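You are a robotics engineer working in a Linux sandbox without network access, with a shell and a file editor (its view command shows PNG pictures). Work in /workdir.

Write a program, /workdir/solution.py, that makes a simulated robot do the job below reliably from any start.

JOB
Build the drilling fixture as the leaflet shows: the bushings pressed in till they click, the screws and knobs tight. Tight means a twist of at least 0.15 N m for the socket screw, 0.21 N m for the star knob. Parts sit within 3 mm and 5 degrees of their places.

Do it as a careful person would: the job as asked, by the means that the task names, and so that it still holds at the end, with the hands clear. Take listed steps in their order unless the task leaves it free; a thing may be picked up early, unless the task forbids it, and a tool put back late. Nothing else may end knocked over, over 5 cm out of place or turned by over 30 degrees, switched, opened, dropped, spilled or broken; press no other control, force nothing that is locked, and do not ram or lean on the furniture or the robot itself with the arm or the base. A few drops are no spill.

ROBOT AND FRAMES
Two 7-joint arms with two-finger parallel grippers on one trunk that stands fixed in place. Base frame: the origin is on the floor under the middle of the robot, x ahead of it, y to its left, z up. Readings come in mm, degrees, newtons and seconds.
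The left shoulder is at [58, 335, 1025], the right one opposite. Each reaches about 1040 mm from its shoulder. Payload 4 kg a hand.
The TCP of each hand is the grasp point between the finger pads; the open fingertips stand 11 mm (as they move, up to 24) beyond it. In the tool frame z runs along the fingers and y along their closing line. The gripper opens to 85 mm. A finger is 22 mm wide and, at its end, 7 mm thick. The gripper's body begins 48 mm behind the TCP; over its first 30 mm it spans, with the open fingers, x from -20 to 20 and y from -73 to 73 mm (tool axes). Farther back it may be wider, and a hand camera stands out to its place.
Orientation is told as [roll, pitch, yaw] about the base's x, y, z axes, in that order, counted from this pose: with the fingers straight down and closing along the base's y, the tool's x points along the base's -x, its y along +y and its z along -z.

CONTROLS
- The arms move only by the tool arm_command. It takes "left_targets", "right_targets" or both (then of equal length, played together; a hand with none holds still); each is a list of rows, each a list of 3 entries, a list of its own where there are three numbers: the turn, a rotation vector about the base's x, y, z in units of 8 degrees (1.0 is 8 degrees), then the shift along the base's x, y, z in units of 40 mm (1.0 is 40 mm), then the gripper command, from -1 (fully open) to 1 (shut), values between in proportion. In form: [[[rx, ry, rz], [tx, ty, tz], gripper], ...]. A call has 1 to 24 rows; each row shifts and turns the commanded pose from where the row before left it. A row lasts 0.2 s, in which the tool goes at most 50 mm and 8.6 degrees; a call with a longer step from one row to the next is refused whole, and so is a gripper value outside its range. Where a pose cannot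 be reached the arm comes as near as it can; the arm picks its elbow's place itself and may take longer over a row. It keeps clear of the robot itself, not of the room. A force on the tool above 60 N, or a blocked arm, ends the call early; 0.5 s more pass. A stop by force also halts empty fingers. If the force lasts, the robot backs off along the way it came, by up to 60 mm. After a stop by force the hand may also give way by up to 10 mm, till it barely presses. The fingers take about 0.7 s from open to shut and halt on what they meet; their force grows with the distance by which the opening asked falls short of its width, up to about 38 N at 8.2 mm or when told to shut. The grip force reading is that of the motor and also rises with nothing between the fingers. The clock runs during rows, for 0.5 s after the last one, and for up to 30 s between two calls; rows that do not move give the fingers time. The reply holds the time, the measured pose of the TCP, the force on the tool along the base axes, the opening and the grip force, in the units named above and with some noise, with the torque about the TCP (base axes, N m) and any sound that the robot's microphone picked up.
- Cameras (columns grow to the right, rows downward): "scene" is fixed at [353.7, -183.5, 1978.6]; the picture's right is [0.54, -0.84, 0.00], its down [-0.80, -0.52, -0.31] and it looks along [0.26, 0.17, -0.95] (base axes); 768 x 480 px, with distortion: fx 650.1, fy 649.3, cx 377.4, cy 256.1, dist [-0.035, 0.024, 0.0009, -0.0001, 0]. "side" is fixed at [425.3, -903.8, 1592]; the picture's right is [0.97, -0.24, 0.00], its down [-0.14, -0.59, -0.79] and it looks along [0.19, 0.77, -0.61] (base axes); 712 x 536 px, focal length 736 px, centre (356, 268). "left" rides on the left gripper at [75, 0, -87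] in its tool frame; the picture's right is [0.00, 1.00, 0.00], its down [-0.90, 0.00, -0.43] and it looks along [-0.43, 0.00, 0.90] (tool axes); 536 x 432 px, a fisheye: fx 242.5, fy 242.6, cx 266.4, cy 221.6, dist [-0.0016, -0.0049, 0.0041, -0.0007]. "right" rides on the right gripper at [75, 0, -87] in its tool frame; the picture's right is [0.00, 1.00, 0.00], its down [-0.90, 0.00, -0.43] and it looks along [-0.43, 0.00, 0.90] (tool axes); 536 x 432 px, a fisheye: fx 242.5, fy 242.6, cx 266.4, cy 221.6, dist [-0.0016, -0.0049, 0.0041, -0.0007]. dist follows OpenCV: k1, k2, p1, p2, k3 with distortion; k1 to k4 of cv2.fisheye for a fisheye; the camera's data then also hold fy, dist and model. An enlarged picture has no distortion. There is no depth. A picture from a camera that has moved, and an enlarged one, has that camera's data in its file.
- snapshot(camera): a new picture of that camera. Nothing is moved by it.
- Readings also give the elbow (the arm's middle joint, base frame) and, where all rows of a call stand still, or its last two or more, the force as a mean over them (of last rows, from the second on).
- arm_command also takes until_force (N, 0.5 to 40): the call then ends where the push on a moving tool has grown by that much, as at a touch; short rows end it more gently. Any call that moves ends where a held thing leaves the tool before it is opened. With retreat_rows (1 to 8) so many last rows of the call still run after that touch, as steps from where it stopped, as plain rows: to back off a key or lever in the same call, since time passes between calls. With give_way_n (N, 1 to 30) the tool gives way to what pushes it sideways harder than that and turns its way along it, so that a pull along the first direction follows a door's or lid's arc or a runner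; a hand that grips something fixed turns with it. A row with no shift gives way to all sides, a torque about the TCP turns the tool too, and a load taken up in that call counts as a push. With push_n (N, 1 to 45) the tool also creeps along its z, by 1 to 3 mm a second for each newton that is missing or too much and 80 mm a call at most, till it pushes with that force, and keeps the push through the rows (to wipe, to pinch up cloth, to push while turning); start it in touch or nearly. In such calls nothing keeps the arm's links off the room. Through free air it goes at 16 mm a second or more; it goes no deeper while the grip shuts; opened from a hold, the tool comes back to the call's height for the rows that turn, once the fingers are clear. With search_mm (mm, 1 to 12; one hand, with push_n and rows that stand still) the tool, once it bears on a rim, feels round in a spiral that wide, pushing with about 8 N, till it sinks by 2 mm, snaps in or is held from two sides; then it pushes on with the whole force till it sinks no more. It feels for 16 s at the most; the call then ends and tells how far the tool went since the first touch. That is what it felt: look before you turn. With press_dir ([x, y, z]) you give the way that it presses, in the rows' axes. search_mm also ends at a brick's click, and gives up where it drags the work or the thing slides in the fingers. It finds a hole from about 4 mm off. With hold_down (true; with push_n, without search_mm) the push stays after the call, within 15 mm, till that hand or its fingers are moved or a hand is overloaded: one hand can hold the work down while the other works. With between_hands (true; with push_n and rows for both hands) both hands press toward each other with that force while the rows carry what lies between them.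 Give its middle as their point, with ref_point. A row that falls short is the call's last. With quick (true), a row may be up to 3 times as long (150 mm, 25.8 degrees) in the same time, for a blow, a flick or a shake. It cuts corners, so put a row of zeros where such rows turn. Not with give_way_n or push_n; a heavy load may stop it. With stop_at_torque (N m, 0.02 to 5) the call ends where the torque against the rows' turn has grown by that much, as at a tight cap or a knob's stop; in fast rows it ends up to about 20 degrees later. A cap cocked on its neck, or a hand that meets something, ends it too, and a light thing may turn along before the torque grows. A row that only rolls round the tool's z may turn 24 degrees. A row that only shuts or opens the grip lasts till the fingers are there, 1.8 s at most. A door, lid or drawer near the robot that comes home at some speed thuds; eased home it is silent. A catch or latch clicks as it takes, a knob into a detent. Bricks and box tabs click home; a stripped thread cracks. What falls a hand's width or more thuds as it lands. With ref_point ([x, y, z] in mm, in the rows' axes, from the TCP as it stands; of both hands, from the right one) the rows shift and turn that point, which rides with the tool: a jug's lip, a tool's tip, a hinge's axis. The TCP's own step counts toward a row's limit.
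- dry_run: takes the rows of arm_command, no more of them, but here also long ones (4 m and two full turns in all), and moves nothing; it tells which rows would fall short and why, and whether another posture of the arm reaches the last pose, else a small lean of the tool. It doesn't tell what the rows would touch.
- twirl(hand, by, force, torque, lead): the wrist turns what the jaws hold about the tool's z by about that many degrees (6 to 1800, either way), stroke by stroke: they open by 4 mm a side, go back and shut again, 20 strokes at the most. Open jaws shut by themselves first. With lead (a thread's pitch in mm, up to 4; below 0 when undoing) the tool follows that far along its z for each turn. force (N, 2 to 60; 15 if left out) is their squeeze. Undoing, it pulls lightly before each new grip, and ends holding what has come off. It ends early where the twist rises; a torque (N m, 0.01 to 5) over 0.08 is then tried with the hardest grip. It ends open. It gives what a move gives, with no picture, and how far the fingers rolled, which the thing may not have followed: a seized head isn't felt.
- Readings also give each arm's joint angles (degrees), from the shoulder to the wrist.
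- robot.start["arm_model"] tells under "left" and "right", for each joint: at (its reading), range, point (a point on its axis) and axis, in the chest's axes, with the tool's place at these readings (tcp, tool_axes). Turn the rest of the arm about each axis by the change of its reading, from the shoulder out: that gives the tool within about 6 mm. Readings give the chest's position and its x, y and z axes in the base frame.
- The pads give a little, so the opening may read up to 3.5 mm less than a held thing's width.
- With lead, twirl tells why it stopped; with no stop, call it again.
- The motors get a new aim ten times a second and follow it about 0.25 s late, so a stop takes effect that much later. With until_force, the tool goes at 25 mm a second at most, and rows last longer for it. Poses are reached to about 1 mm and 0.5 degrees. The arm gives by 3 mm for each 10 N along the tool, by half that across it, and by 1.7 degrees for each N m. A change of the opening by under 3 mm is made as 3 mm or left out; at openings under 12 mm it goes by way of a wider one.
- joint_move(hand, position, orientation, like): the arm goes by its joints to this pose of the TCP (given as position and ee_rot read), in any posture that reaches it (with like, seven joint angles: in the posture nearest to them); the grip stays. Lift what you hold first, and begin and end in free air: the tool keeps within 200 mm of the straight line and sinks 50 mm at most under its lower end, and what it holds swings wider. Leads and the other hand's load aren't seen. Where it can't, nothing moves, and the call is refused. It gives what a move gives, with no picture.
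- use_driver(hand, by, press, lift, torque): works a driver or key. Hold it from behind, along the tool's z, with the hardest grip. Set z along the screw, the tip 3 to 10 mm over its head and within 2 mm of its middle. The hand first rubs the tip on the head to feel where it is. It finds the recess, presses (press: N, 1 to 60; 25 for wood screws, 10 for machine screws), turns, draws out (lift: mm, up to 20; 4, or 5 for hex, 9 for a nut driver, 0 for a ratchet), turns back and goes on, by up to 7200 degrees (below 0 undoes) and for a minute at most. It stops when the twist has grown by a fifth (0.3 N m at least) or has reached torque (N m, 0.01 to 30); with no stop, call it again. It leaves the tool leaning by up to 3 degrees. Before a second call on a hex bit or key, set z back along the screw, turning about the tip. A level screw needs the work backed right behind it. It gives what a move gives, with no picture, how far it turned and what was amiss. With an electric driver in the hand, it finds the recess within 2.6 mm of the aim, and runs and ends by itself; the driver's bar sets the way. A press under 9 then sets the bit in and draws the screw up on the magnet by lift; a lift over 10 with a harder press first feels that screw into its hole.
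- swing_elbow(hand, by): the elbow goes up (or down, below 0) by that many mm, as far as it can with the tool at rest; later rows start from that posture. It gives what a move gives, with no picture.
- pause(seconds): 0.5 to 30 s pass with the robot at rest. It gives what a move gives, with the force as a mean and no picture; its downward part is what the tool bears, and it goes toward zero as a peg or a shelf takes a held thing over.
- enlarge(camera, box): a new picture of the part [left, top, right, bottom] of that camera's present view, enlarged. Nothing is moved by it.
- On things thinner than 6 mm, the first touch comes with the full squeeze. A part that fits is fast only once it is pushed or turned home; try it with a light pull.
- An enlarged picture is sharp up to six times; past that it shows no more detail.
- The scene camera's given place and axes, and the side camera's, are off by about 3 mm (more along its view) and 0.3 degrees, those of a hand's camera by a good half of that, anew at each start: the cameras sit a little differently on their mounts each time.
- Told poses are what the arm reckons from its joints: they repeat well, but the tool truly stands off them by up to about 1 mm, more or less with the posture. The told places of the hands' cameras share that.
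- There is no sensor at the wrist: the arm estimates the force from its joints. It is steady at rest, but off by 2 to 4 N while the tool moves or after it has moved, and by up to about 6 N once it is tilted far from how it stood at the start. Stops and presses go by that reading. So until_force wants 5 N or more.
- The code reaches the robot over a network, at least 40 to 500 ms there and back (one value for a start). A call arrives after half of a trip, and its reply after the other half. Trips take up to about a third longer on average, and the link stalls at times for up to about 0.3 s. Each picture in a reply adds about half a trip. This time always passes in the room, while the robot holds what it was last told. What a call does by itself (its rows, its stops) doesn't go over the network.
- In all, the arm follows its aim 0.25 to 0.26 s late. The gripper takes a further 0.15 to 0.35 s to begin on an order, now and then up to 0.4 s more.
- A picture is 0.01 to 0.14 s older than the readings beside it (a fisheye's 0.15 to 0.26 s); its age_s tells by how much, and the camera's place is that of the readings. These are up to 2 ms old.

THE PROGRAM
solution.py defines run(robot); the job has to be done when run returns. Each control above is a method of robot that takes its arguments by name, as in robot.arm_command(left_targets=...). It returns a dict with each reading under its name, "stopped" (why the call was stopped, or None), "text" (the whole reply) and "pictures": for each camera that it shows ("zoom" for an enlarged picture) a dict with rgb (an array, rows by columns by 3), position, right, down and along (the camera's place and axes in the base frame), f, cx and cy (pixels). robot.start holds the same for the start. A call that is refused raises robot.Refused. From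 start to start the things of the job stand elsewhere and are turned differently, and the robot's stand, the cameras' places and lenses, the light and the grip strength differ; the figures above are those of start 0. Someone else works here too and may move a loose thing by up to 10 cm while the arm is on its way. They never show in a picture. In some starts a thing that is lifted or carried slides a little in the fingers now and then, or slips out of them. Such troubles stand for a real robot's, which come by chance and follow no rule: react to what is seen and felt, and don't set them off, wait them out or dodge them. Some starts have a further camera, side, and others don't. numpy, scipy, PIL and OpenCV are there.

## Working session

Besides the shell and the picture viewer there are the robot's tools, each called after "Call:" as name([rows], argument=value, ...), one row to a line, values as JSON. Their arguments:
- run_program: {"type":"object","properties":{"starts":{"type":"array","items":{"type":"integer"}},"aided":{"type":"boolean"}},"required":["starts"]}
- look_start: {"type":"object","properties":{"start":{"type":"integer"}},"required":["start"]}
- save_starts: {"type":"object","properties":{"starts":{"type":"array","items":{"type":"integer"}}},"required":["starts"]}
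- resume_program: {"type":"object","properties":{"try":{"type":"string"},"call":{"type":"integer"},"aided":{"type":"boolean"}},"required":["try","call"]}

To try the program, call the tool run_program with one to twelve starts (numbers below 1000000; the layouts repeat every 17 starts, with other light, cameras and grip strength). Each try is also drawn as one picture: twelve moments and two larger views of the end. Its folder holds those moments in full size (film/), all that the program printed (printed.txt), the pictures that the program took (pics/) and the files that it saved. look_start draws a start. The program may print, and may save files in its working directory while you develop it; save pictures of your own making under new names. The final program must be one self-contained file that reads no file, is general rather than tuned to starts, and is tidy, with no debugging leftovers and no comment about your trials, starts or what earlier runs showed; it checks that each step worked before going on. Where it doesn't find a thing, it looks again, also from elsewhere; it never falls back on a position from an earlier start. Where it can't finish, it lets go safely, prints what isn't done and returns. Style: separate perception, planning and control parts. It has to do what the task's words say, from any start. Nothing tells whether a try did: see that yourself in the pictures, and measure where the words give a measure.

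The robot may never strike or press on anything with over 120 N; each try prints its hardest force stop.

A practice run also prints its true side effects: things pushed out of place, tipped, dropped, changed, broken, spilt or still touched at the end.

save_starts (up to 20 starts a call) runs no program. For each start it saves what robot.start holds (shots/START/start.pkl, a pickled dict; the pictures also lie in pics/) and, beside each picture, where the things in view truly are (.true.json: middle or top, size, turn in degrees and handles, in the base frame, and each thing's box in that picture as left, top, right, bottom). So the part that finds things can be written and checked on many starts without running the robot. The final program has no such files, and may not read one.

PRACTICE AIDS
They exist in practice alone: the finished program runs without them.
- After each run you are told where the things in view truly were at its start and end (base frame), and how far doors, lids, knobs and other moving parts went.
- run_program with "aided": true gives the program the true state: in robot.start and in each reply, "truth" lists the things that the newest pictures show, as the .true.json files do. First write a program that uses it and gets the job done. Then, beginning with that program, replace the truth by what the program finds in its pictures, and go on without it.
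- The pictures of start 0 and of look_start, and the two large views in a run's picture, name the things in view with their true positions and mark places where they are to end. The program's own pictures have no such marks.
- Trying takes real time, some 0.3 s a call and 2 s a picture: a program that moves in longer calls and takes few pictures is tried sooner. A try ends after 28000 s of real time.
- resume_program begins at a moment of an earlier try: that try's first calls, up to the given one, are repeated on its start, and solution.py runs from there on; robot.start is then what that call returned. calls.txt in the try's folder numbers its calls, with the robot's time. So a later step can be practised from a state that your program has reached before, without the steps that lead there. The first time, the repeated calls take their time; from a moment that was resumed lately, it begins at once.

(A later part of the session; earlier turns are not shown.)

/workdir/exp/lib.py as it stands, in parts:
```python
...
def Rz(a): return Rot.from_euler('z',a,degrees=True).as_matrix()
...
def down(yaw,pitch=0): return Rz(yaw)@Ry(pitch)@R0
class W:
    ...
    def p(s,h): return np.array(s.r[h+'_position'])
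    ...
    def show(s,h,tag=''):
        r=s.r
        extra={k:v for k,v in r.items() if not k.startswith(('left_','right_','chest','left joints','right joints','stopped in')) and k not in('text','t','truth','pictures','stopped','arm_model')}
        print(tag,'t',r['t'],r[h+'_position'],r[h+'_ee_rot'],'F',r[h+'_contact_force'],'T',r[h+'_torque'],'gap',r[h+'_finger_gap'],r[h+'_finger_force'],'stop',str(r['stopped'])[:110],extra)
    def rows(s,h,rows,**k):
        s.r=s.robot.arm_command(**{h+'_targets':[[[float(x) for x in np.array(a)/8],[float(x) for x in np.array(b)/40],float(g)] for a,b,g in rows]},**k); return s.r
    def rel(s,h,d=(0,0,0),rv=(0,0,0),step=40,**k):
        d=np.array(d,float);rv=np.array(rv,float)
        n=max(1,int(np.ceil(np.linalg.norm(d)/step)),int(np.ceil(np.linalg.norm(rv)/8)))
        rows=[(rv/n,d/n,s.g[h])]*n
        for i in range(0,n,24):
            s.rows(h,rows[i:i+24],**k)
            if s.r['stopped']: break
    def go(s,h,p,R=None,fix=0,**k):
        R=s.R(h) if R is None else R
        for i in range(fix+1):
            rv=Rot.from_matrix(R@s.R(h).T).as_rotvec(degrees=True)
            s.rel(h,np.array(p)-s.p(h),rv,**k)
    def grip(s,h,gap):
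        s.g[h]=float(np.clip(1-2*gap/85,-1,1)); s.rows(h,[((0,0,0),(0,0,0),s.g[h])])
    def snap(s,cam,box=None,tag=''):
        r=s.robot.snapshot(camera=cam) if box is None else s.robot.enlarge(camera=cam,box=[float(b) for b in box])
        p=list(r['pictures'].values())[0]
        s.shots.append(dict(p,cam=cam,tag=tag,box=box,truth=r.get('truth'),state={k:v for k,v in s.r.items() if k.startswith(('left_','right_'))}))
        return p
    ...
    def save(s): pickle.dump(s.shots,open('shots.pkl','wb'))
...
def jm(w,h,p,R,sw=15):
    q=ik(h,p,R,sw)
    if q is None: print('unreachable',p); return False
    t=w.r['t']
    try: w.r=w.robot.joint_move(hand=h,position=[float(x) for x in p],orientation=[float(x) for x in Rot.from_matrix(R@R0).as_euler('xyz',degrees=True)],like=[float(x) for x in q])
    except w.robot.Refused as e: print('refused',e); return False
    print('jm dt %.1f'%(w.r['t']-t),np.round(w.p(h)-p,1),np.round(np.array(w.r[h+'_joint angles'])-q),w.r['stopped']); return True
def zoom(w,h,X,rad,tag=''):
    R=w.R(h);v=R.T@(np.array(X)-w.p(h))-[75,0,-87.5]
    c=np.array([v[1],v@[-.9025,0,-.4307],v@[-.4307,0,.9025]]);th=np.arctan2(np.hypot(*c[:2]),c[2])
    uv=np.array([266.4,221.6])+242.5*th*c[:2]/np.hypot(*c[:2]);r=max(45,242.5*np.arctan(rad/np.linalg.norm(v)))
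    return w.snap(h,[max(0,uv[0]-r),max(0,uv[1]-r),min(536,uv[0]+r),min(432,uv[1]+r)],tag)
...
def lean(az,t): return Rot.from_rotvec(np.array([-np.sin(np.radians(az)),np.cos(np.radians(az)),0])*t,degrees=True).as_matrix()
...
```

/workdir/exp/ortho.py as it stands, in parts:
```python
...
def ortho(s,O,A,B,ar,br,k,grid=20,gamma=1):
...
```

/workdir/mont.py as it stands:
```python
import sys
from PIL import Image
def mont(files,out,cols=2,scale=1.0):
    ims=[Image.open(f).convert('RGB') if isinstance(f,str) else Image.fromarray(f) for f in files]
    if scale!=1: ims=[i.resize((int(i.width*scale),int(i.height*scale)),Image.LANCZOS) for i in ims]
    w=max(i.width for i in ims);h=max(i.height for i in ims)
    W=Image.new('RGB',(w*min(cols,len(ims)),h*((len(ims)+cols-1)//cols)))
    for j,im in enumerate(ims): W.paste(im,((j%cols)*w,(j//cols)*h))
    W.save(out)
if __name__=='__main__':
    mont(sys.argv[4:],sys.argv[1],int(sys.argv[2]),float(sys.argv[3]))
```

View /workdir/pics/a.png

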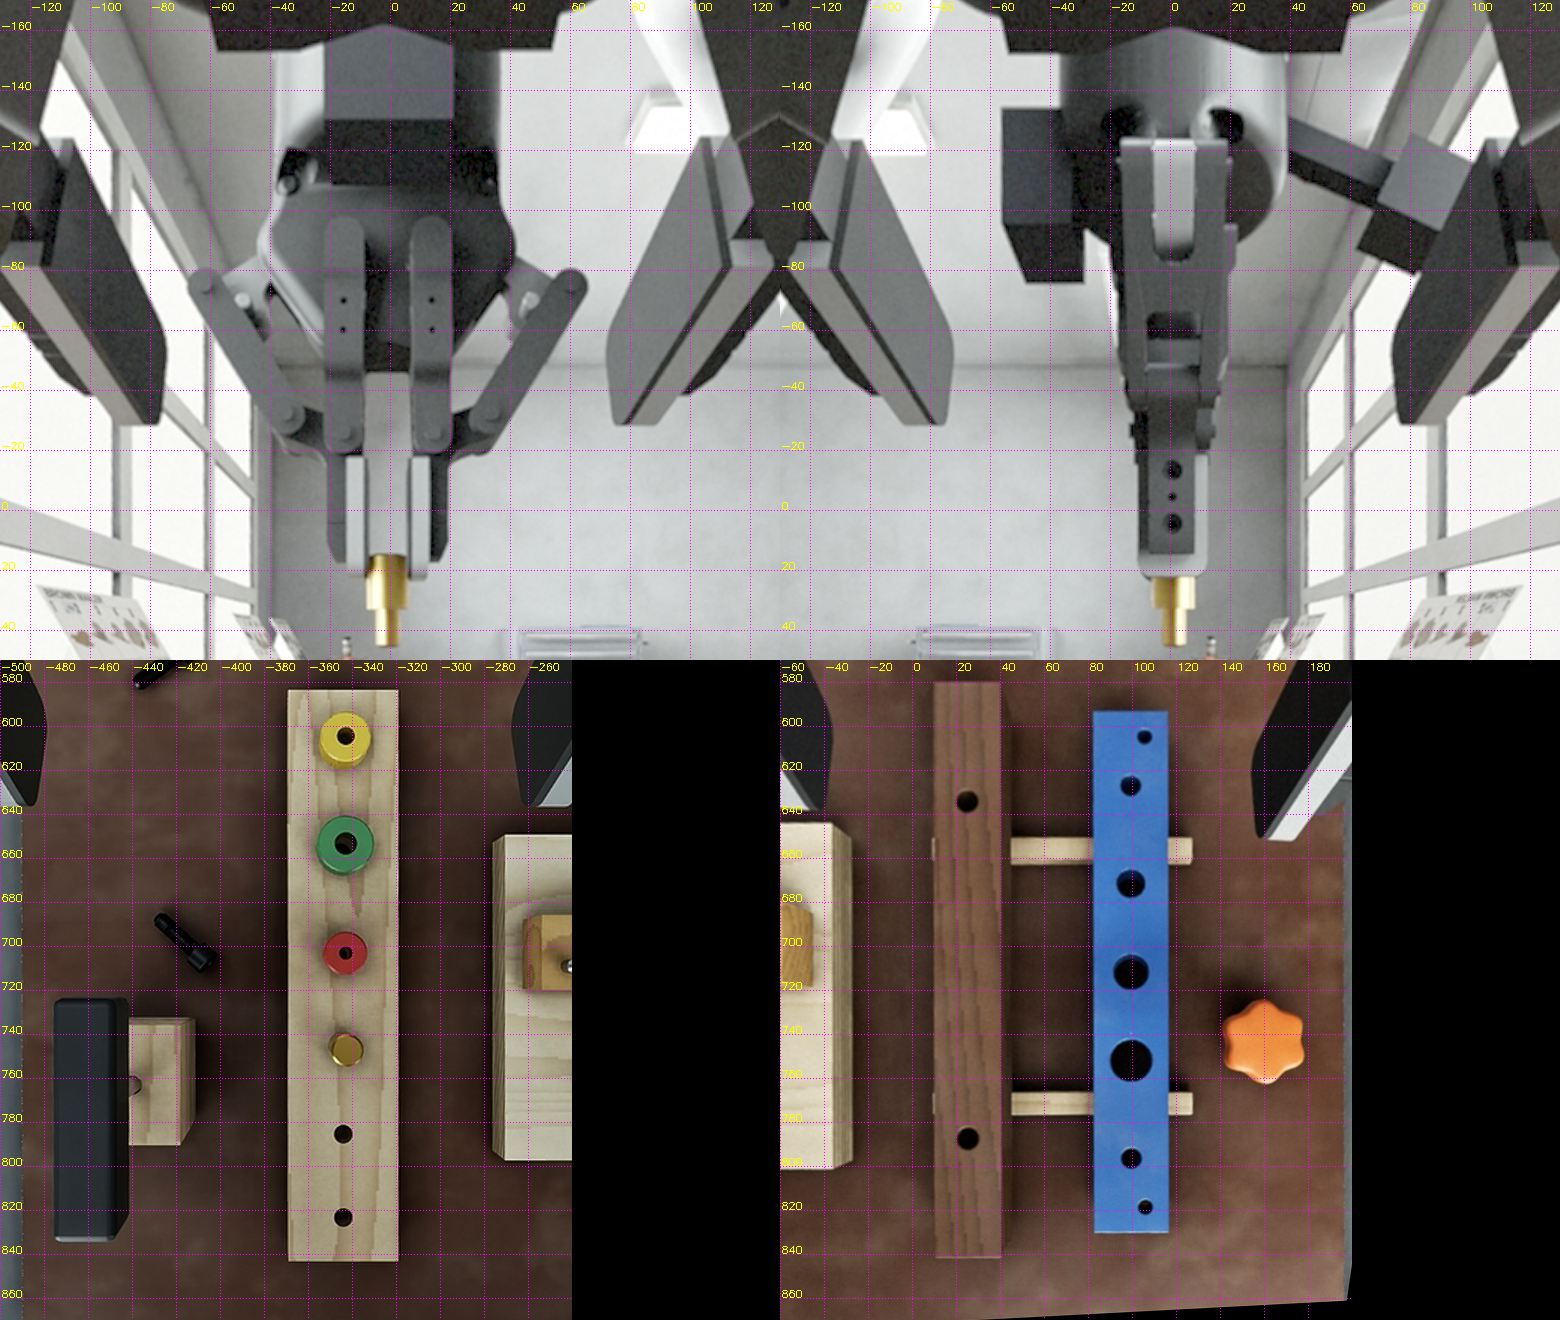

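```bash
cd /workdir
cat > src/a_geometry.py <<'EOF'
"""Builds the drilling fixture: bridge, screws, bushings, fence, knobs, stop pin.

Lengths are in mm and angles in degrees. A pose is a 4 x 4 matrix in the base frame.
The file has five parts: geometry, perception, planning, control and the job itself.
"""
import itertools
from dataclasses import dataclass, field
from functools import lru_cache

import cv2
import numpy as np
from scipy.optimize import least_squares
from scipy.spatial import ConvexHull
from scipy.spatial.transform import Rotation

# ======================================================================================
# Geometry: poses and the shapes of the parts
# ======================================================================================

EX, EY, UP = np.eye(3)


def unit(v):
    v = np.asarray(v, float)
    return v / np.maximum(np.linalg.norm(v, axis=-1, keepdims=True), 1e-12)


def length(v):
    return float(np.linalg.norm(v))


def turn(vector):
    """Rotation matrix of a rotation vector."""
    return cv2.Rodrigues(np.radians(np.asarray(vector, float)))[0]


def turn_vector(matrix):
    return Rotation.from_matrix(matrix).as_rotvec(degrees=True)


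def angle_between(a, b):
    return np.degrees(np.arccos(np.clip(np.sum(unit(a) * unit(b), axis=-1), -1, 1)))


def signed_angle(a, b, axis):
    return np.degrees(np.arctan2(np.sum(np.cross(a, b) * axis, axis=-1), np.sum(a * b, axis=-1)))


def swing(a, b):
    """The shortest rotation that takes direction a to direction b."""
    axis = np.cross(a, b)
    if length(axis) < 1e-9:
        axis = np.cross(a, EX if abs(a[0]) < 0.9 else EY)
    return turn(unit(axis) * angle_between(a, b))


def pose_of(position=(0, 0, 0), rotation=None):
    pose = np.eye(4)
    pose[:3, 3] = position
    if rotation is not None:
        pose[:3, :3] = rotation
    return pose


def inverse(pose):
    return pose_of(-pose[:3, :3].T @ pose[:3, 3], pose[:3, :3].T)


def apply(pose, points):
    return np.asarray(points, float) @ pose[:3, :3].T + pose[:3, 3]


def shifted(pose, shift):
    return pose_of(pose[:3, 3] + shift, pose[:3, :3])


def turned(pose, rotation, pivot=None):
    """The pose after a rotation, given in base axes, about a pivot (its own origin if None)."""
    pivot = pose[:3, 3] if pivot is None else pivot
    return pose_of(pivot + rotation @ (pose[:3, 3] - pivot), rotation @ pose[:3, :3])


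def pose_gap(a, b):
    """Distance and angle between two poses."""
    return length(a[:3, 3] - b[:3, 3]), length(turn_vector(a[:3, :3] @ b[:3, :3].T))


def circle(count):
    angles = np.arange(count) * 2 * np.pi / count
    return np.stack([np.cos(angles), np.sin(angles)], axis=1)


class Solid:
    """An outline swept along z and scaled from level to level."""

    def __init__(self, outline, levels, at=(0, 0), tinted=True):
        self.rings = np.array([np.c_[outline * scale + at, np.full(len(outline), z)]
                               for z, scale in levels])
        self.corners = self.rings.reshape(-1, 3)
        coarse = self.rings[:, ::max(1, len(outline) // 12)].reshape(-1, 3)
        self.planes = np.unique(ConvexHull(coarse).equations.round(5), axis=0)
        self.middle = self.corners.mean(axis=0)
        self.radius = np.linalg.norm(self.corners - self.middle, axis=1).max()
        self.tinted = tinted

    def edges(self):
        """Rows of start, end and the normals of the two faces that meet at an edge."""
        here, after = self.rings, np.roll(self.rings, -1, axis=1)
        sides = unit(np.cross(after[1:] - here[:-1], here[1:] - after[:-1]))
        cap = np.broadcast_to(UP, here[:1].shape)
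        around = [here, after, np.concatenate([-cap, sides]), np.concatenate([sides, cap])]
        upward = [here[:-1], here[1:], sides, np.roll(sides, 1, axis=1)]
        return np.concatenate([np.stack(e, axis=2).reshape(-1, 4, 3) for e in (around, upward)])

    def distance(self, points):
        """A lower bound of the distance of points from the solid; negative inside."""
        return (points @ self.planes[:, :3].T + self.planes[:, 3]).max(axis=-1)

    def entry(self, starts, ends, shrink=0.0):
        """How far along each segment (0 to 1) it enters the solid; inf where it misses."""
        a = starts @ self.planes[:, :3].T + self.planes[:, 3] + shrink
        b = ends @ self.planes[:, :3].T + self.planes[:, 3] + shrink
        crossing = a / np.where(np.abs(a - b) < 1e-9, 1e-9, a - b)
        enter = np.where((a > 0) & (b <= 0), crossing, 0).max(axis=-1)
        leave = np.where((a <= 0) & (b > 0), crossing, 1).min(axis=-1)
        return np.where(((a > 0) & (b > 0)).any(axis=-1) | (enter >= leave), np.inf, enter)


def box(x, y, z, tinted=True):
    outline = np.array([[x[0], y[0]], [x[1], y[0]], [x[1], y[1]], [x[0], y[1]]], float)
    return Solid(outline, [(z[0], 1), (z[1], 1)], tinted=tinted)


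def lathe(levels, at=(0, 0), tinted=True):
    return Solid(circle(48), levels, at, tinted)


class Shape:
    """Solids and round holes (x, y, z, radius, facing up or down), with points on their edges."""

    def __init__(self, solids, holes=(), spacing=1.5):
        self.solids = solids
        self.holes = holes
        self.corners = np.concatenate([s.corners for s in solids])
        edges = [s.edges() for s in solids]
        owner = [np.full(len(e), i) for i, e in enumerate(edges)]
        for x, y, z, radius, facing in holes:
            out = np.c_[circle(20), np.zeros(20)]
            rim, step = out * radius + (x, y, z), 0.1 * np.cross(UP, out)
            edges.append(np.stack([rim - step, rim + step, out * 0 + facing * UP, -out], axis=1))
            owner.append(np.full(len(rim), -1))
        edges, owner = np.concatenate(edges), np.concatenate(owner)
        spans = edges[:, 1] - edges[:, 0]
        counts = np.maximum(1, np.round(np.linalg.norm(spans, axis=1) / spacing)).astype(int)
        index = np.repeat(np.arange(len(edges)), counts)
        along = np.concatenate([(np.arange(n) + 0.5) / n for n in counts])
        self.points = edges[index, 0] + along[:, None] * spans[index]
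        self.tangents = unit(spans[index])
        self.faces = edges[index, 2:]
        self.owner = owner[index]
        self.sharp = angle_between(self.faces[:, 0], self.faces[:, 1]) > 40
        self.tinted = np.array([s.tinted for s in solids] + [True])[self.owner]

    def hides(self, points, eye, owner=None, shrink=0.15):
        """Which points (own frame) are hidden from the eye by a solid other than their own."""
        hidden = np.zeros(len(points), bool)
        rays = unit(points - eye)
        for i, solid in enumerate(self.solids):
            near = np.linalg.norm(np.cross(rays, solid.middle - eye), axis=1) < solid.radius - shrink
            if owner is not None:
                near &= owner != i
            if near.any():
                hidden[near] |= np.isfinite(solid.entry(points[near], eye, shrink))
        return hidden

    def visible_edges(self, eye):
        """Indices of the edge points seen from the eye, and which of them lie on a contour."""
        facing = np.einsum("nfk,nk->nf", self.faces, eye - self.points) > 0
        contour = np.where(self.owner < 0, facing[:, 0], facing[:, 0] != facing[:, 1])
        index = np.flatnonzero(contour | (facing.all(axis=1) & self.sharp))
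        index = index[~self.hides(self.points[index], eye, self.owner[index])]
        return index, contour[index]


EOF
cat > exp/geo.py <<'EOF'
import sys,pickle; sys.path.insert(0,'/workdir')
exec(open('/workdir/src/a_geometry.py').read())
from mont import mont
R0=np.diag([-1.,1,-1])
def tool(s,h=None):
    h=h or s['cam'];st=s['state'];return pose_of(st[h+'_position'],Rotation.from_euler('xyz',st[h+'_ee_rot'],degrees=True).as_matrix()@R0)
def cam(s,off=np.zeros(6)):
    return pose_of(s['position'],np.stack([s['right'],s['down'],s['along']],1))@pose_of(off[:3],turn(off[3:]))
def proj(s,C,X):
    c=apply(inverse(C),X);return s['f']*c[:,:2]/c[:,2:]+[s['cx']-.5,s['cy']-.5]
def corr(s,C,shape,pose,w,thr=5):
    idx,con=shape.visible_edges(apply(inverse(pose),C[:3,3]))
    X=apply(pose,shape.points[idx]);uv=proj(s,C,X);t=unit(proj(s,C,X+.1*shape.tangents[idx]@pose[:3,:3].T)-uv);n=t[:,::-1]*[1,-1]
    ok=(uv>w+3).all(1)&(uv<np.array(s['rgb'].shape[1::-1])-w-3).all(1)
    idx,uv,t,n=idx[ok],uv[ok],t[ok],n[ok]
    d=np.arange(-w-1,w+1.01,.5);im=cv2.GaussianBlur(s['rgb'].astype(np.float32),(0,0),.7)
    pr=0
    for k in(-1,0,1):
        q=(uv[:,None]+d[None,:,None]*n[:,None]+k*t[:,None]).astype(np.float32);pr=pr+cv2.remap(im,q[...,0],q[...,1],cv2.INTER_CUBIC)/3
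    g=np.linalg.norm(pr[:,2:]-pr[:,:-2],axis=2);dd=d[1:-1]
    pk=(g[:,1:-1]>=g[:,2:])&(g[:,1:-1]>=g[:,:-2]);sc=np.where(pk,g[:,1:-1]*np.exp(-.5*(dd[1:-1]/w*1.2)**2),0)
    j=sc.argmax(1)+1;r=np.arange(len(j));a,b,c=g[r,j-1],g[r,j],g[r,j+1]
    o=dd[j]+.25*(a-c)/np.minimum(a-2*b+c,-1e-6);ok=sc.max(1)>thr
    return idx[ok],(uv+o[:,None]*n)[ok],n[ok]
def solve(P,fixed,items,ws,prior={}):
    """items(P)-> list of (shot,C,shape,pose)"""
    keys=[k for k in P if k not in fixed];P0=dict(P)
    for w in ws:
        it=items(P);cs=[corr(s,C,sh,po,w) for s,C,sh,po in it]
        def res(x):
            Q=dict(P,**dict(zip(keys,x)));out=[]
            for (s,C,sh,po),(idx,u,n) in zip(items(Q),cs):
                out.append(((proj(s,C,apply(po,sh.points[idx]))-u)*n).sum(1))
            return np.concatenate(out)
        x=np.array([P[k] for k in keys],float);r=res(x);J=np.stack([(res(x+1e-3*e)-r)/1e-3 for e in np.eye(len(x))],1)
        pw=np.array([1/prior.get(k,prior.get(k.split('_')[0],10))**2 for k in keys]);x0=np.array([P0[k] for k in keys]);dx=0*x
        for _ in range(15):
            wt=1/(1+((r+J@dx)/max(.4,w/5))**2)**2
            dx=-np.linalg.solve(J.T@(J*wt[:,None])+np.diag(pw),J.T@(wt*r)+pw*(x-x0))
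        P.update(zip(keys,x+dx))
    print('median res',np.median(abs(r+J@dx)),len(r))
    return P
def draw(s,C,sh,po):
    im=s['rgb'].copy();idx,_=sh.visible_edges(apply(inverse(po),C[:3,3]))
    for u in proj(s,C,apply(po,sh.points[idx])):
        if abs(u).max()<5000: cv2.circle(im,(int(u[0]*16),int(u[1]*16)),12,(255,0,255),-1,cv2.LINE_AA,4)
    return im
def v6(P,n): return np.array([P[f'{n}_{i}'] for i in range(6)],float)
def add6(P,n,v=(0,)*6): P.update({f'{n}_{i}':v[i] for i in range(6)})
def p6(v): return pose_of(v[:3],turn(v[3:]))
class FShape(Shape):
    """shape with fixed sample counts"""
    cache={}
    def __init__(self,key,solids,holes=(),spacing=1.5):
        orig=np.round
        def rr(a):
            if key not in FShape.cache: FShape.cache[key]=orig(a)
            return FShape.cache[key]
        np.round=rr
        try: Shape.__init__(self,solids,holes,spacing)
        finally: np.round=orig
EOF
cat > exp/g1.py <<'EOF'
exec(open('/workdir/exp/geo.py').read())
from exp.ortho import ortho
S=pickle.load(open('runs/004_start4/shots.pkl','rb'))
mont([ortho(S[i],[725,-150,z],[0,1,0],[1,0,0],(-130,130),(-85,85),2.6,20) for i,z in ((2,764),(2,786),(5,764),(5,786))],'pics/a.png',2)
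EOF
python3 exp/g1.py
```

```text
(no output)
```

View /workdir/pics/a.png

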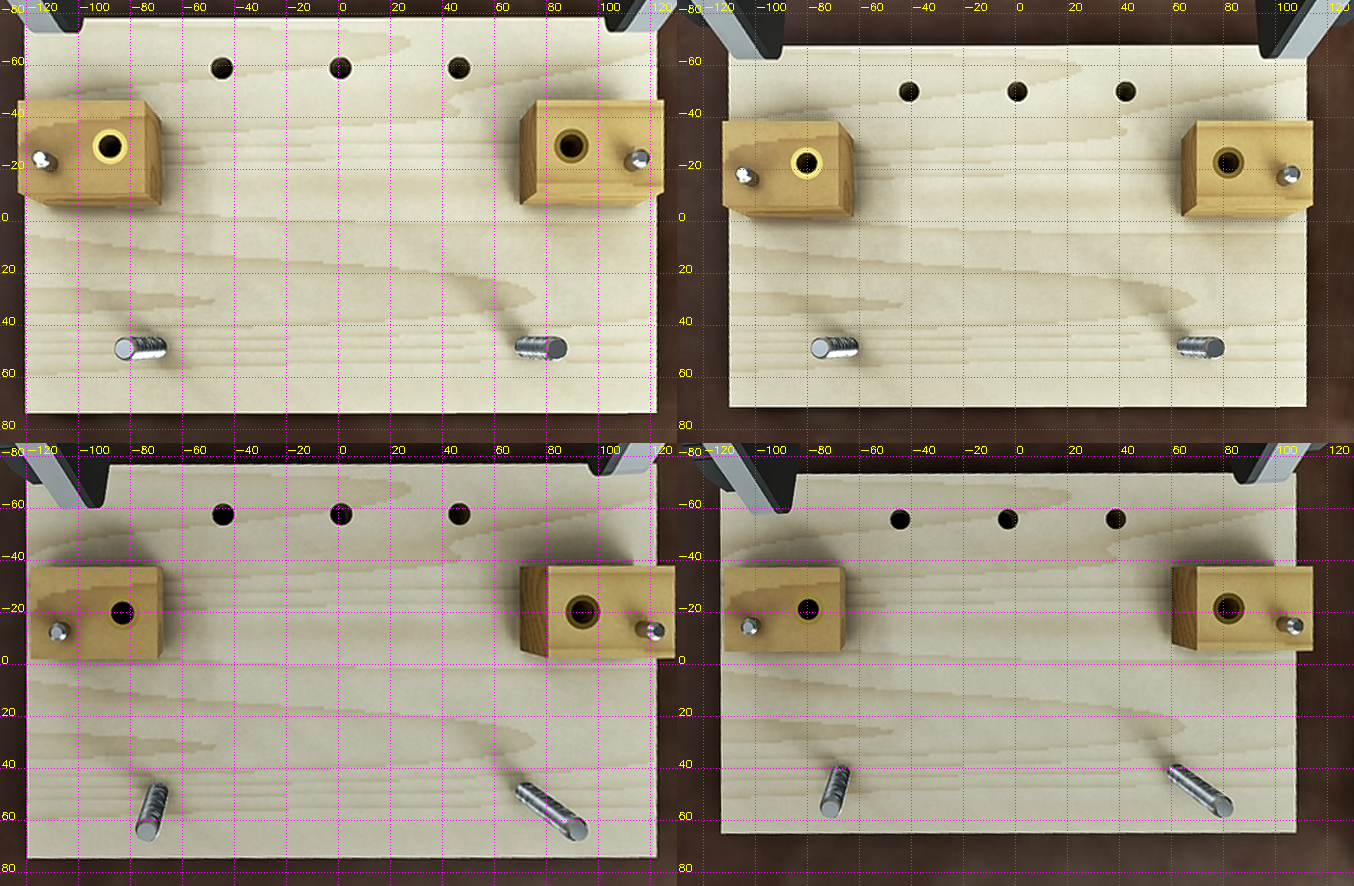

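```bash
cd /workdir; cat > exp/g2.py <<'EOF'
exec(open('/workdir/exp/geo.py').read())
S=pickle.load(open('runs/004_start4/shots.pkl','rb'))
P=dict(t=16,bz=38,bx0=-38,bx1=-4,by0=68,by1=112,sx=-21,sy=80,sr=4,ir=6,dx=-15,dy=101,dr=3,dz=46,dc=1.3,ux=48,uy=70,ur=4,uz=56,uc=1,px=-57,py=45,pr=4.2)
names=list(P)
def shape(P):
    g=type('g',(),P);so=[box((-75,75),(-120,120),(0,g.t))];ho=[(g.px,k*g.py,g.t,g.pr,1) for k in(-1,0,1)]
    for k in(-1,1):
        so+=[box((g.bx0,g.bx1),sorted((k*g.by0,k*g.by1)),(g.t,g.bz)),lathe([(g.bz,g.dr),(g.dz-g.dc,g.dr),(g.dz,g.dr-g.dc)],(g.dx,k*g.dy)),lathe([(g.t,g.ur),(g.uz-g.uc,g.ur),(g.uz,g.ur-g.uc)],(g.ux,k*g.uy))]
        ho+=[(g.sx,k*g.sy,g.bz,g.sr,1),(g.sx,k*g.sy,g.bz,g.ir,1)]
    return FShape('base',so,ho,2)
V=list(range(1,18))
for i in V: add6(P,f'v{i}')
add6(P,'c')
memo={}
def items(P):
    k=tuple(P[n] for n in names)
    if k not in memo: memo[k]=shape(P)
    return [(S[i],cam(S[i],v6(P,'c')+v6(P,f'v{i}')),memo[k],pose_of([725,-150,749])) for i in V]
pr={f'v{i}_{j}':(.3 if j<3 else .03) for i in V for j in range(6)}
V=list(range(1,9))
solve(P,names+[k for k in P if k[0]=='v'],items,[6,4],pr);solve(P,[],items,[4,3,2],pr)
V=list(range(1,18))
solve(P,names,items,[8,5],pr);solve(P,[],items,[5,3,2,2],pr)
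print({k:round(float(P[k]),2) for k in names});print('c',v6(P,'c').round(2))
for i in V:
    C0=cam(S[i],v6(P,'c'));C1=cam(S[i],v6(P,'c')+v6(P,f'v{i}'));D=C0@inverse(C1)
    print(i,'apparent base shift',(apply(D,[725,-150,780])-[725,-150,780]).round(2),turn_vector(D[:3,:3]).round(2))
it=items(P);mont([draw(*it[i]) for i in (4,9,14)],'pics/a.png',3)
EOF
time python3 exp/g2.py
cat > exp/g3.py <<'EOF'
exec(open('/workdir/exp/geo.py').read())
S=pickle.load(open('runs/004_start4/shots.pkl','rb'))
P=dict(dx=6,dy=101,dr=3.3,sy=80,sr=4.4,by=40,r0=6.2,r1=7.7,r2=9.2,fy=70,fr=4.6,bw=16,fw=14,fh=22,bh=14,fl=120)
names=list(P);V=range(21,26)
add6(P,'c');add6(P,'b',(715,100,756,0,0,90));add6(P,'f',(715,32,756,0,0,90))
for i in V: add6(P,f'v{i}')
pr={f'v{i}_{j}':(.3 if j<3 else .03) for i in V for j in range(6)}
def items(P):
    g=type('g',(),P)
    b=FShape('b',[box((-g.bw,g.bw),(-112,112),(0,g.bh))],[(g.dx,k*g.dy,g.bh,g.dr,1) for k in(-1,1)]+[(0,k*g.sy,g.bh,g.sr,1) for k in(-1,1)]+[(0,g.by,g.bh,g.r0,1),(0,0,g.bh,g.r1,1),(0,-g.by,g.bh,g.r2,1)],3)
    f=FShape('f',[box((-g.fw,g.fw),(-g.fl,g.fl),(0,g.fh))],[(0,k*g.fy,g.fh,g.fr,1) for k in(-1,1)],3)
    return [(S[i],cam(S[i],v6(P,'c')+v6(P,f'v{i}')),sh,p6(v6(P,n))) for i in V for sh,n in((b,'b'),(f,'f'))]
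fx=[k for k in P if k[:2] in('b_','f_')]
solve(P,names+fx,items,[6,4],pr);solve(P,fx,items,[4,3,2,2],pr)
print({k:round(float(P[k]),2) for k in names});print('c',v6(P,'c').round(2));cl=v6(P,'c')
out=[]
for name,i,R,r,H,L,bore in(('yellow',29,11,7.5,11,13,4),('green',31,12.5,9,11,13,5),('red',33,9.5,6,11,13,3),('pin',35,7,4,18,13,0)):
    P=dict(R=R,r=r,H=H,L=L,c1=1,c2=1,bore=bore,c3=1);names=list(P);T=tool(S[i]);add6(P,'p',(0,0,-16.5-H,0,0,0));add6(P,'c');add6(P,'d')
    def items(P):
        g=type('g',(),P)
        sh=FShape(name,[lathe([(0,g.R),(g.H-g.c1,g.R),(g.H,g.R-g.c1)]),lathe([(-g.L,g.r-g.c2),(-g.L+g.c3,g.r),(0,g.r)])],[(0,0,g.H,g.bore,1)] if bore else [],.5)
        po=shifted(p6(v6(P,'p')),T[:3,3])
        return [(S[i],cam(S[i],v6(P,'c')),sh,po),(S[i+1],cam(S[i+1],cl+v6(P,'d')),sh,po)]
    pr={f'{n}_{j}':(s if j<3 else .02) for j in range(6) for n,s in(('c',1),('d',.2))}
    solve(P,names+['p_3','p_4','p_5'],items,[25,15,10,6],pr);solve(P,['R'],items,[6,4,3,2],pr)
    print(name,{k:round(float(P[k]),2) for k in names},v6(P,'p').round(2),v6(P,'c').round(2));out+=[draw(*x) for x in items(P)]
mont(out,'pics/b.png',4,.7)
EOF
python3 exp/g3.py
```

```text
median res 1.2837747553323409 10858
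median res 0.1150289905863846 10553
median res 0.163573442348522 13071
median res 0.11228713824712179 12661
{'t': 17.47, 'bz': 39.51, 'bx0': -39.22, 'bx1': -3.94, 'by0': 67.94, 'by1': 111.95, 'sx': -19.9, 'sy': 79.96, 'sr': 4.01, 'ir': 6.03, 'dx': -13.91, 'dy': 100.94, 'dr': 3.02, 'dz': 47.51, 'dc': 1.22, 'ux': 49.79, 'uy': 69.83, 'ur': 3.66, 'uz': 54.9, 'uc': 0.16, 'px': -55.92, 'py': 44.97, 'pr': 4.12}
c [ 0.28 -1.49 -0.07  0.09  0.12  0.07]
1 apparent base shift [0.3  0.12 0.28] [-0.03 -0.02  0.  ]
2 apparent base shift [ 0.23 -0.04  0.41] [-0.    0.02 -0.01]
3 apparent base shift [0.49 0.03 0.76] [-0.05  0.01 -0.01]
4 apparent base shift [0.84 0.02 0.45] [-0.05 -0.01 -0.01]
5 apparent base shift [ 0.34 -0.04  0.  ] [-0.01 -0.    0.02]
6 apparent base shift [-0.26  0.53  0.27] [-0.02  0.03  0.01]
7 apparent base shift [ 0.11  0.22 -0.08] [0.   0.02 0.01]
8 apparent base shift [0.43 0.13 0.28] [-0.04 -0.03  0.  ]
9 apparent base shift [0.33 0.26 0.17] [-0.01 -0.01  0.  ]
10 apparent base shift [0.44 0.14 0.01] [ 0.01 -0.   -0.01]
11 apparent base shift [0.69 0.23 0.31] [ 0.01 -0.02  0.  ]
12 apparent base shift [0.14 0.44 0.08] [-0.02  0.   -0.02]
13 apparent base shift [ 0.57  0.51 -0.05] [-0.02  0.01 -0.02]
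14 apparent base shift [ 0.59 -0.19  0.03] [-0.02 -0.01 -0.03]
15 apparent base shift [0.23 0.01 0.49] [-0.   -0.01  0.01]
16 apparent base shift [ 0.25 -0.18 -0.6 ] [-0.    0.    0.01]
17 apparent base shift [ 0.62 -0.06  0.22] [-0.   -0.01 -0.  ]
median res 0.26318470077152717 3365
median res 0.135689060173796 3358
{'dx': 6.02, 'dy': 100.99, 'dr': 3.0, 'sy': 80.0, 'sr': 4.24, 'by': 38.01, 'r0': 5.99, 'r1': 7.46, 'r2': 8.92, 'fy': 70.02, 'fr': 4.49, 'bw': 16.09, 'fw': 13.94, 'fh': 21.43, 'bh': 13.56, 'fl': 119.65}
c [-0.23 -1.31 -0.26 -0.01 -0.06  0.1 ]
median res 0.8929601087365171 960
median res 0.22339059503909567 874
yellow {'R': 11.0, 'r': 7.48, 'H': 11.06, 'L': 13.03, 'c1': 0.82, 'c2': 1.29, 'bore': 3.94, 'c3': 1.23} [  0.45  -0.73 -27.43  -0.29   0.05  -0.5 ] [ 0.8  -2.69 -1.21  0.01  0.    0.  ]
median res 0.9854495819546405 949
median res 0.20531627273084718 810
green {'R': 12.5, 'r': 8.98, 'H': 11.05, 'L': 13.02, 'c1': 0.82, 'c2': 1.14, 'bore': 4.94, 'c3': 1.22} [ -0.08  -1.14 -26.1    0.12  -0.49  -2.06] [ 0.55 -2.39 -1.65  0.01  0.    0.  ]
median res 0.9251857930134486 732
median res 0.19156794758460022 648
red {'R': 9.5, 'r': 5.95, 'H': 11.04, 'L': 13.01, 'c1': 0.8, 'c2': 1.05, 'bore': 2.92, 'c3': 1.19} [  0.07  -1.19 -28.27  -0.34   0.35   0.28] [ 0.94 -2.2  -0.99  0.01 -0.   -0.  ]
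median res 0.7767037073778822 564
median res 0.20713139420333884 443
pin {'R': 7.0, 'r': 3.97, 'H': 18.11, 'L': 13.08, 'c1': 0.95, 'c2': 1.17, 'bore': 0.0, 'c3': 1.16} [  0.22  -2.8  -33.64   0.04   0.38   1.3 ] [-0.52 -1.03  9.47  0.    0.    0.  ]
real	0m7.514s
user	0m9.668s
sys	0m0.325s
```

```bash
cd /workdir; sed -i 's/P=dict(t=16,bz=38,bx0=-38,bx1=-4,by0=68,by1=112,sx=-21,sy=80,sr=4,ir=6,dx=-15,dy=101,dr=3,dz=46,dc=1.3,ux=48,uy=70,ur=4,uz=56,uc=1,px=-57/P=dict(t=18,bz=40,bx0=-38,bx1=-2,by0=68,by1=112,sx=-20,sy=80,sr=4,ir=6,dx=-14,dy=101,dr=3,dz=48,dc=1.2,ux=50,uy=70,ur=4,uz=56,uc=1,px=-56/' exp/g2.py; python3 exp/g2.py | sed -n 4,6p
cat > exp/g4.py <<'EOF'
exec(open('/workdir/exp/geo.py').read())
S=pickle.load(open('runs/003_start4/shots.pkl','rb'))[-2:]
cr=np.array([0.28,-1.49,-0.07,0.09,0.12,0.07]);cl=np.array([-0.23,-1.31,-0.26,-0.01,-0.06,0.1])
P=dict(R=6.5,r=4,H=9,L=25,c1=.6,c2=1.2,c3=1.2);names=list(P)
R=swing(UP,turn([0,0,122])@turn([0,-7,0])@EX);add6(P,'p',list(np.array([565,-429,754.5])+R[:,2]*8)+list(turn_vector(R)));add6(P,'d')
def items(P):
    g=type('g',(),P)
    sh=FShape('s',[lathe([(0,g.R),(g.H-g.c1,g.R),(g.H,g.R-g.c1)]),lathe([(-g.L,g.r-g.c2),(-g.L+g.c3,g.r),(0,g.r)])],[],.5)
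    return [(s,cam(s,cr+k*v6(P,'d')),sh,p6(v6(P,'p'))) for s,k in zip(S,(1,-1))]
pr={f'd_{j}':(.3 if j<3 else .02) for j in range(6)}
solve(P,names,items,[20,15,10,6],pr);solve(P,[],items,[8,6,4,3,2],pr)
print({k:round(float(P[k]),2) for k in names},v6(P,'p').round(2),p6(v6(P,'p'))[:3,2]);out=[draw(*x) for x in items(P)]
S=pickle.load(open('runs/004_start4/shots.pkl','rb'))[26:29]
P=dict(a0=16.3,a1=1.6,a2=.1,a3=0,z0=11,z1=13,z2=23.5,z3=25.5,s0=.9,s3=.9,hr=10);names=list(P);add6(P,'p',(814,299,740,0,0,-121+90));add6(P,'d')
def items(P):
    g=type('g',(),P);th=np.arange(72)*2*np.pi/72
    ol=circle(72)*(g.a0+g.a1*np.cos(6*th)+g.a2*np.cos(12*th)+g.a3*np.cos(18*th))[:,None]
    sh=FShape('k',[Solid(ol,[(g.z0,g.s0),(g.z1,1),(g.z2,1),(g.z3,g.s3)]),lathe([(0,g.hr),(g.z0,g.hr)])],[],1);sh.sharp[:]=False
    return [(s,cam(s,cl+k*v6(P,'d')),sh,p6(v6(P,'p'))) for s,k in zip(S,(1,-1,0))]
solve(P,names+['p_3','p_4','p_2'],items,[20,15,10,6],pr);pr.update({k:.3 for k in names});solve(P,['p_3','p_4','p_2'],items,[8,6,4,3,2],pr)
print({k:round(float(P[k]),2) for k in names},v6(P,'p').round(2));out+=[draw(*x) for x in items(P)]
mont([o[90:-60,90:-60] for o in out[1:]],'pics/a.png',4,1)
EOF
python3 exp/g4.py
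```

```text
median res 0.11199804969938948 12185
{'t': 17.52, 'bz': 39.56, 'bx0': -38.7, 'bx1': -2.11, 'by0': 67.95, 'by1': 111.95, 'sx': -19.9, 'sy': 79.96, 'sr': 4.01, 'ir': 6.03, 'dx': -13.91, 'dy': 100.94, 'dr': 3.02, 'dz': 47.55, 'dc': 1.21, 'ux': 50.02, 'uy': 69.96, 'ur': 3.87, 'uz': 55.43, 'uc': 0.92, 'px': -55.92, 'py': 44.97, 'pr': 4.12}
c [ 0.36 -1.46 -0.09  0.09  0.1   0.07]
median res 0.6725976663439084 689
median res 0.22009346767670052 649
{'R': 6.59, 'r': 4.0, 'H': 7.95, 'L': 25.28, 'c1': 0.07, 'c2': 0.83, 'c3': 0.89} [ 561.23 -420.38  752.97  -63.4   -53.84  -11.79] [-0.54253072  0.83113386  0.12197097]
median res 1.3022493508603648 456
median res 0.21776865570611803 442
{'a0': 16.54, 'a1': 1.43, 'a2': -0.0, 'a3': 0.01, 'z0': 11.04, 'z1': 12.91, 'z2': 23.35, 'z3': 24.99, 's0': 0.9, 's3': 0.92, 'hr': 10.55} [813.81 297.92 740.     0.     0.   -31.04]
```

View /workdir/pics/a.png

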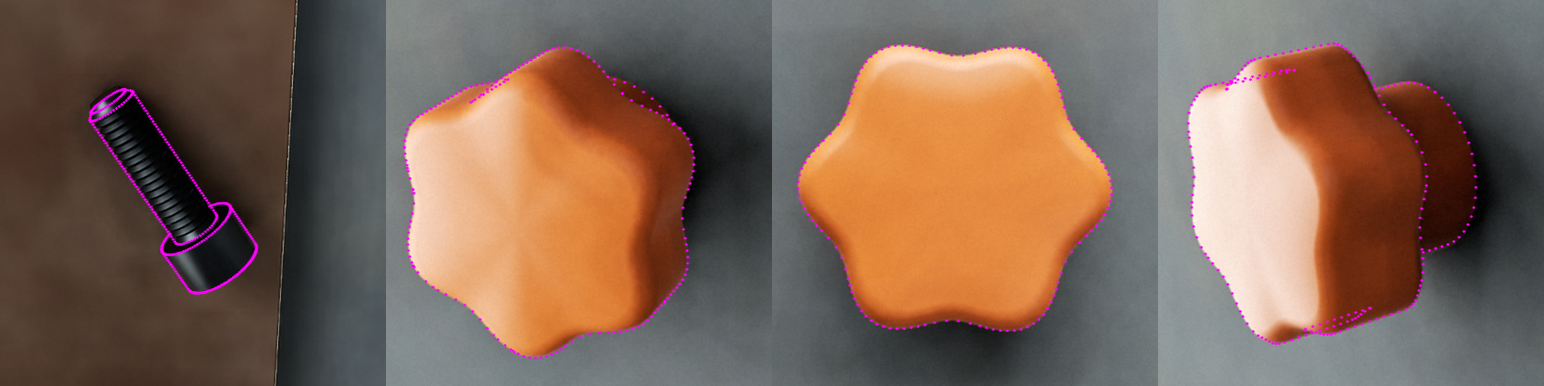

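```bash
cd /workdir
cat > exp/e3.py <<'EOF'
import builtins
LOG=open('log.txt','w')
def print(*a): builtins.print(*a,file=LOG,flush=True)
def fine(w,h,p,R):
    for i in range(6):
        w.go(h,p,R)
        if np.linalg.norm((w.p(h)-p)[:2])<.35 and Rot.from_matrix(R@w.R(h).T).magnitude()<.004: break
def T(w,n): return [(t['centre'],t['yaw'],t['tilt']) for t in w.robot.snapshot(camera='side')['truth'] if n in t['name']]
def run(robot):
    w=W(robot); B=np.array([725,-150,749.]);U=np.array([0,0,1.])
    jm(w,'right',[400,-500,1000],down(200))
    h='left'; R=lean(180,42)@down(180); g=np.array([-4,0,16.]); X=np.array([700,100,763.])
    jm(w,h,[500,300,1000],down(180));w.grip(h,48)
    jm(w,h,X-R@g+80*U,R); fine(w,h,X-R@g,R); w.grip(h,0); w.show(h,'bridge grip')
    Rg=w.R(h); g=Rg.T@(X-w.p(h)); g[1]=0
    w.rel(h,[0,0,80]); R=Rz(-90)@R; X=B+[-20,15,47]
    jm(w,h,X-R@g+35*U,R); fine(w,h,X-R@g+11*U,R); w.snap(h,[118,70,418,370],'bridge'); w.show(h,'over')
    w.rel(h,[0,0,-13],step=1,until_force=8); w.show(h,'down'); print(X-R@g, T(w,'bridge'))
    w.rows(h,[((0,0,0),(0,0,0),1)]*5,push_n=15,search_mm=3,press_dir=[0,0,-1]); w.show(h,'search'); print(T(w,'bridge'),T(w,'base'))
    w.grip(h,48); w.rel(h,[0,0,80]); jm(w,h,[500,300,1000],down(180)); print(T(w,'bridge'),T(w,'base'))
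    h='right'; ax=np.array([-0.5425,0.831,0.122]); X=np.array([561.2,-420.4,755])+4*ax; az=np.degrees(np.arctan2(ax[1],ax[0]))
    R=lean(az,40)@down(az); g=np.array([-7.5,0,19.8]); w.grip(h,24)
    jm(w,h,X-R@g+150*U,R); fine(w,h,X-R@g+10*U,R); w.rel(h,[0,0,-10],step=2,until_force=6); w.show(h,'at screw');zoom(w,h,X,30,'screwpre'); w.grip(h,0); w.show(h,'screw grip')
    Rg=w.R(h); g=Rg.T@(X-w.p(h)); g[1]=0
    w.rel(h,[0,0,150]); print(T(w,'screw'))
    R=lean(220,43)@down(40); X=B+[-20,-80,54+25.5+4]
    jm(w,h,X-R@g+70*U,R); fine(w,h,X-R@g+3*U,R); zoom(w,h,X-12*U,35,'screwheld'); print(T(w,'screw'))
    w.rel(h,[0,0,-14],step=1,until_force=6); w.show(h,'screw in'); print(X-R@g,T(w,'screw'))
    w.grip(h,24); w.rel(h,[0,0,60]); print(T(w,'screw'))
    R=down(180); X=B+[-20,-80,54+11.5+24]
    jm(w,h,X+50*U,R); zoom(w,h,X-24*U,35,'screwstand'); fine(w,h,X,R)
    for i in range(4):
        w.r=robot.twirl(hand=h,by=1200,force=30,lead=1.25,torque=0.3); w.show(h,'twirl'); print(T(w,'screw'),T(w,'base'))
        zoom(w,h,X-30*U,35,'screwtw')
        if w.p(h)[2]<B[2]+54+24.5: break
    w.save()
EOF
cat exp/lib.py exp/e3.py > solution.py
```

```text
(no output)
```

Call:
run_program(starts=[4], aided=true)

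```text
start 4: the program ran to its end; ended at 147 s after 81 calls; force stops 0; side effects: none; picture: runs/005_start4/film.png
truly, at the start (base frame, mm): bushing bridge middle [715.0, 100.0, 763.0], turned 0.0 degrees; fixture fence middle [715.0, 32.0, 767.0], turned 0.0 degrees; stop pin middle [747.0, -345.0, 773.0], turned -90.0 degrees; socket screw middle [565.0, -429.0, 754.0], turned -122.0 degrees; socket screw middle [698.0, -420.0, 754.0], turned -67.0 degrees; star knob middle [745.0, 157.0, 762.0], turned -27.0 degrees; star knob middle [814.0, 299.0, 753.0], turned -121.0 degrees; red drill bushing middle [705.0, -345.0, 770.0], turned -90.0 degrees; yellow drill bushing middle [610.0, -345.0, 770.0], turned -90.0 degrees; green drill bushing middle [657.0, -345.0, 770.0], turned -90.0 degrees; t-handle hex key middle [760.0, -435.0, 812.0], turned -90.0 degrees; fixture parts board middle [715.0, -150.0, 769.0], turned -90.0 degrees; drilling fixture base middle [725.0, -150.0, 777.0], turned -90.0 degrees
truly, at the end (base frame, mm): bushing bridge middle [709.0, -145.0, 796.0], turned -94.0 degrees; fixture fence middle [715.0, 32.0, 767.0], turned 0.0 degrees; stop pin middle [747.0, -345.0, 773.0], turned -90.0 degrees; socket screw middle [765.0, -226.0, 772.0], turned 26.0 degrees; socket screw middle [698.0, -420.0, 754.0], turned -67.0 degrees; star knob middle [745.0, 157.0, 762.0], turned -27.0 degrees; star knob middle [814.0, 299.0, 753.0], turned -121.0 degrees; red drill bushing middle [705.0, -345.0, 770.0], turned -90.0 degrees; yellow drill bushing middle [610.0, -345.0, 770.0], turned -90.0 degrees; green drill bushing middle [657.0, -345.0, 770.0], turned -90.0 degrees; fixture parts board middle [715.0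, -150.0, 769.0], turned -90.0 degrees; drilling fixture base middle [730.0, -146.0, 777.0], turned -94.0 degrees; t-handle hex key middle [760.0, -435.0, 812.0], turned -90.0 degrees; fixture leaflet middle [1050.0, -210.0, 873.0], turned -97.0 degrees
```

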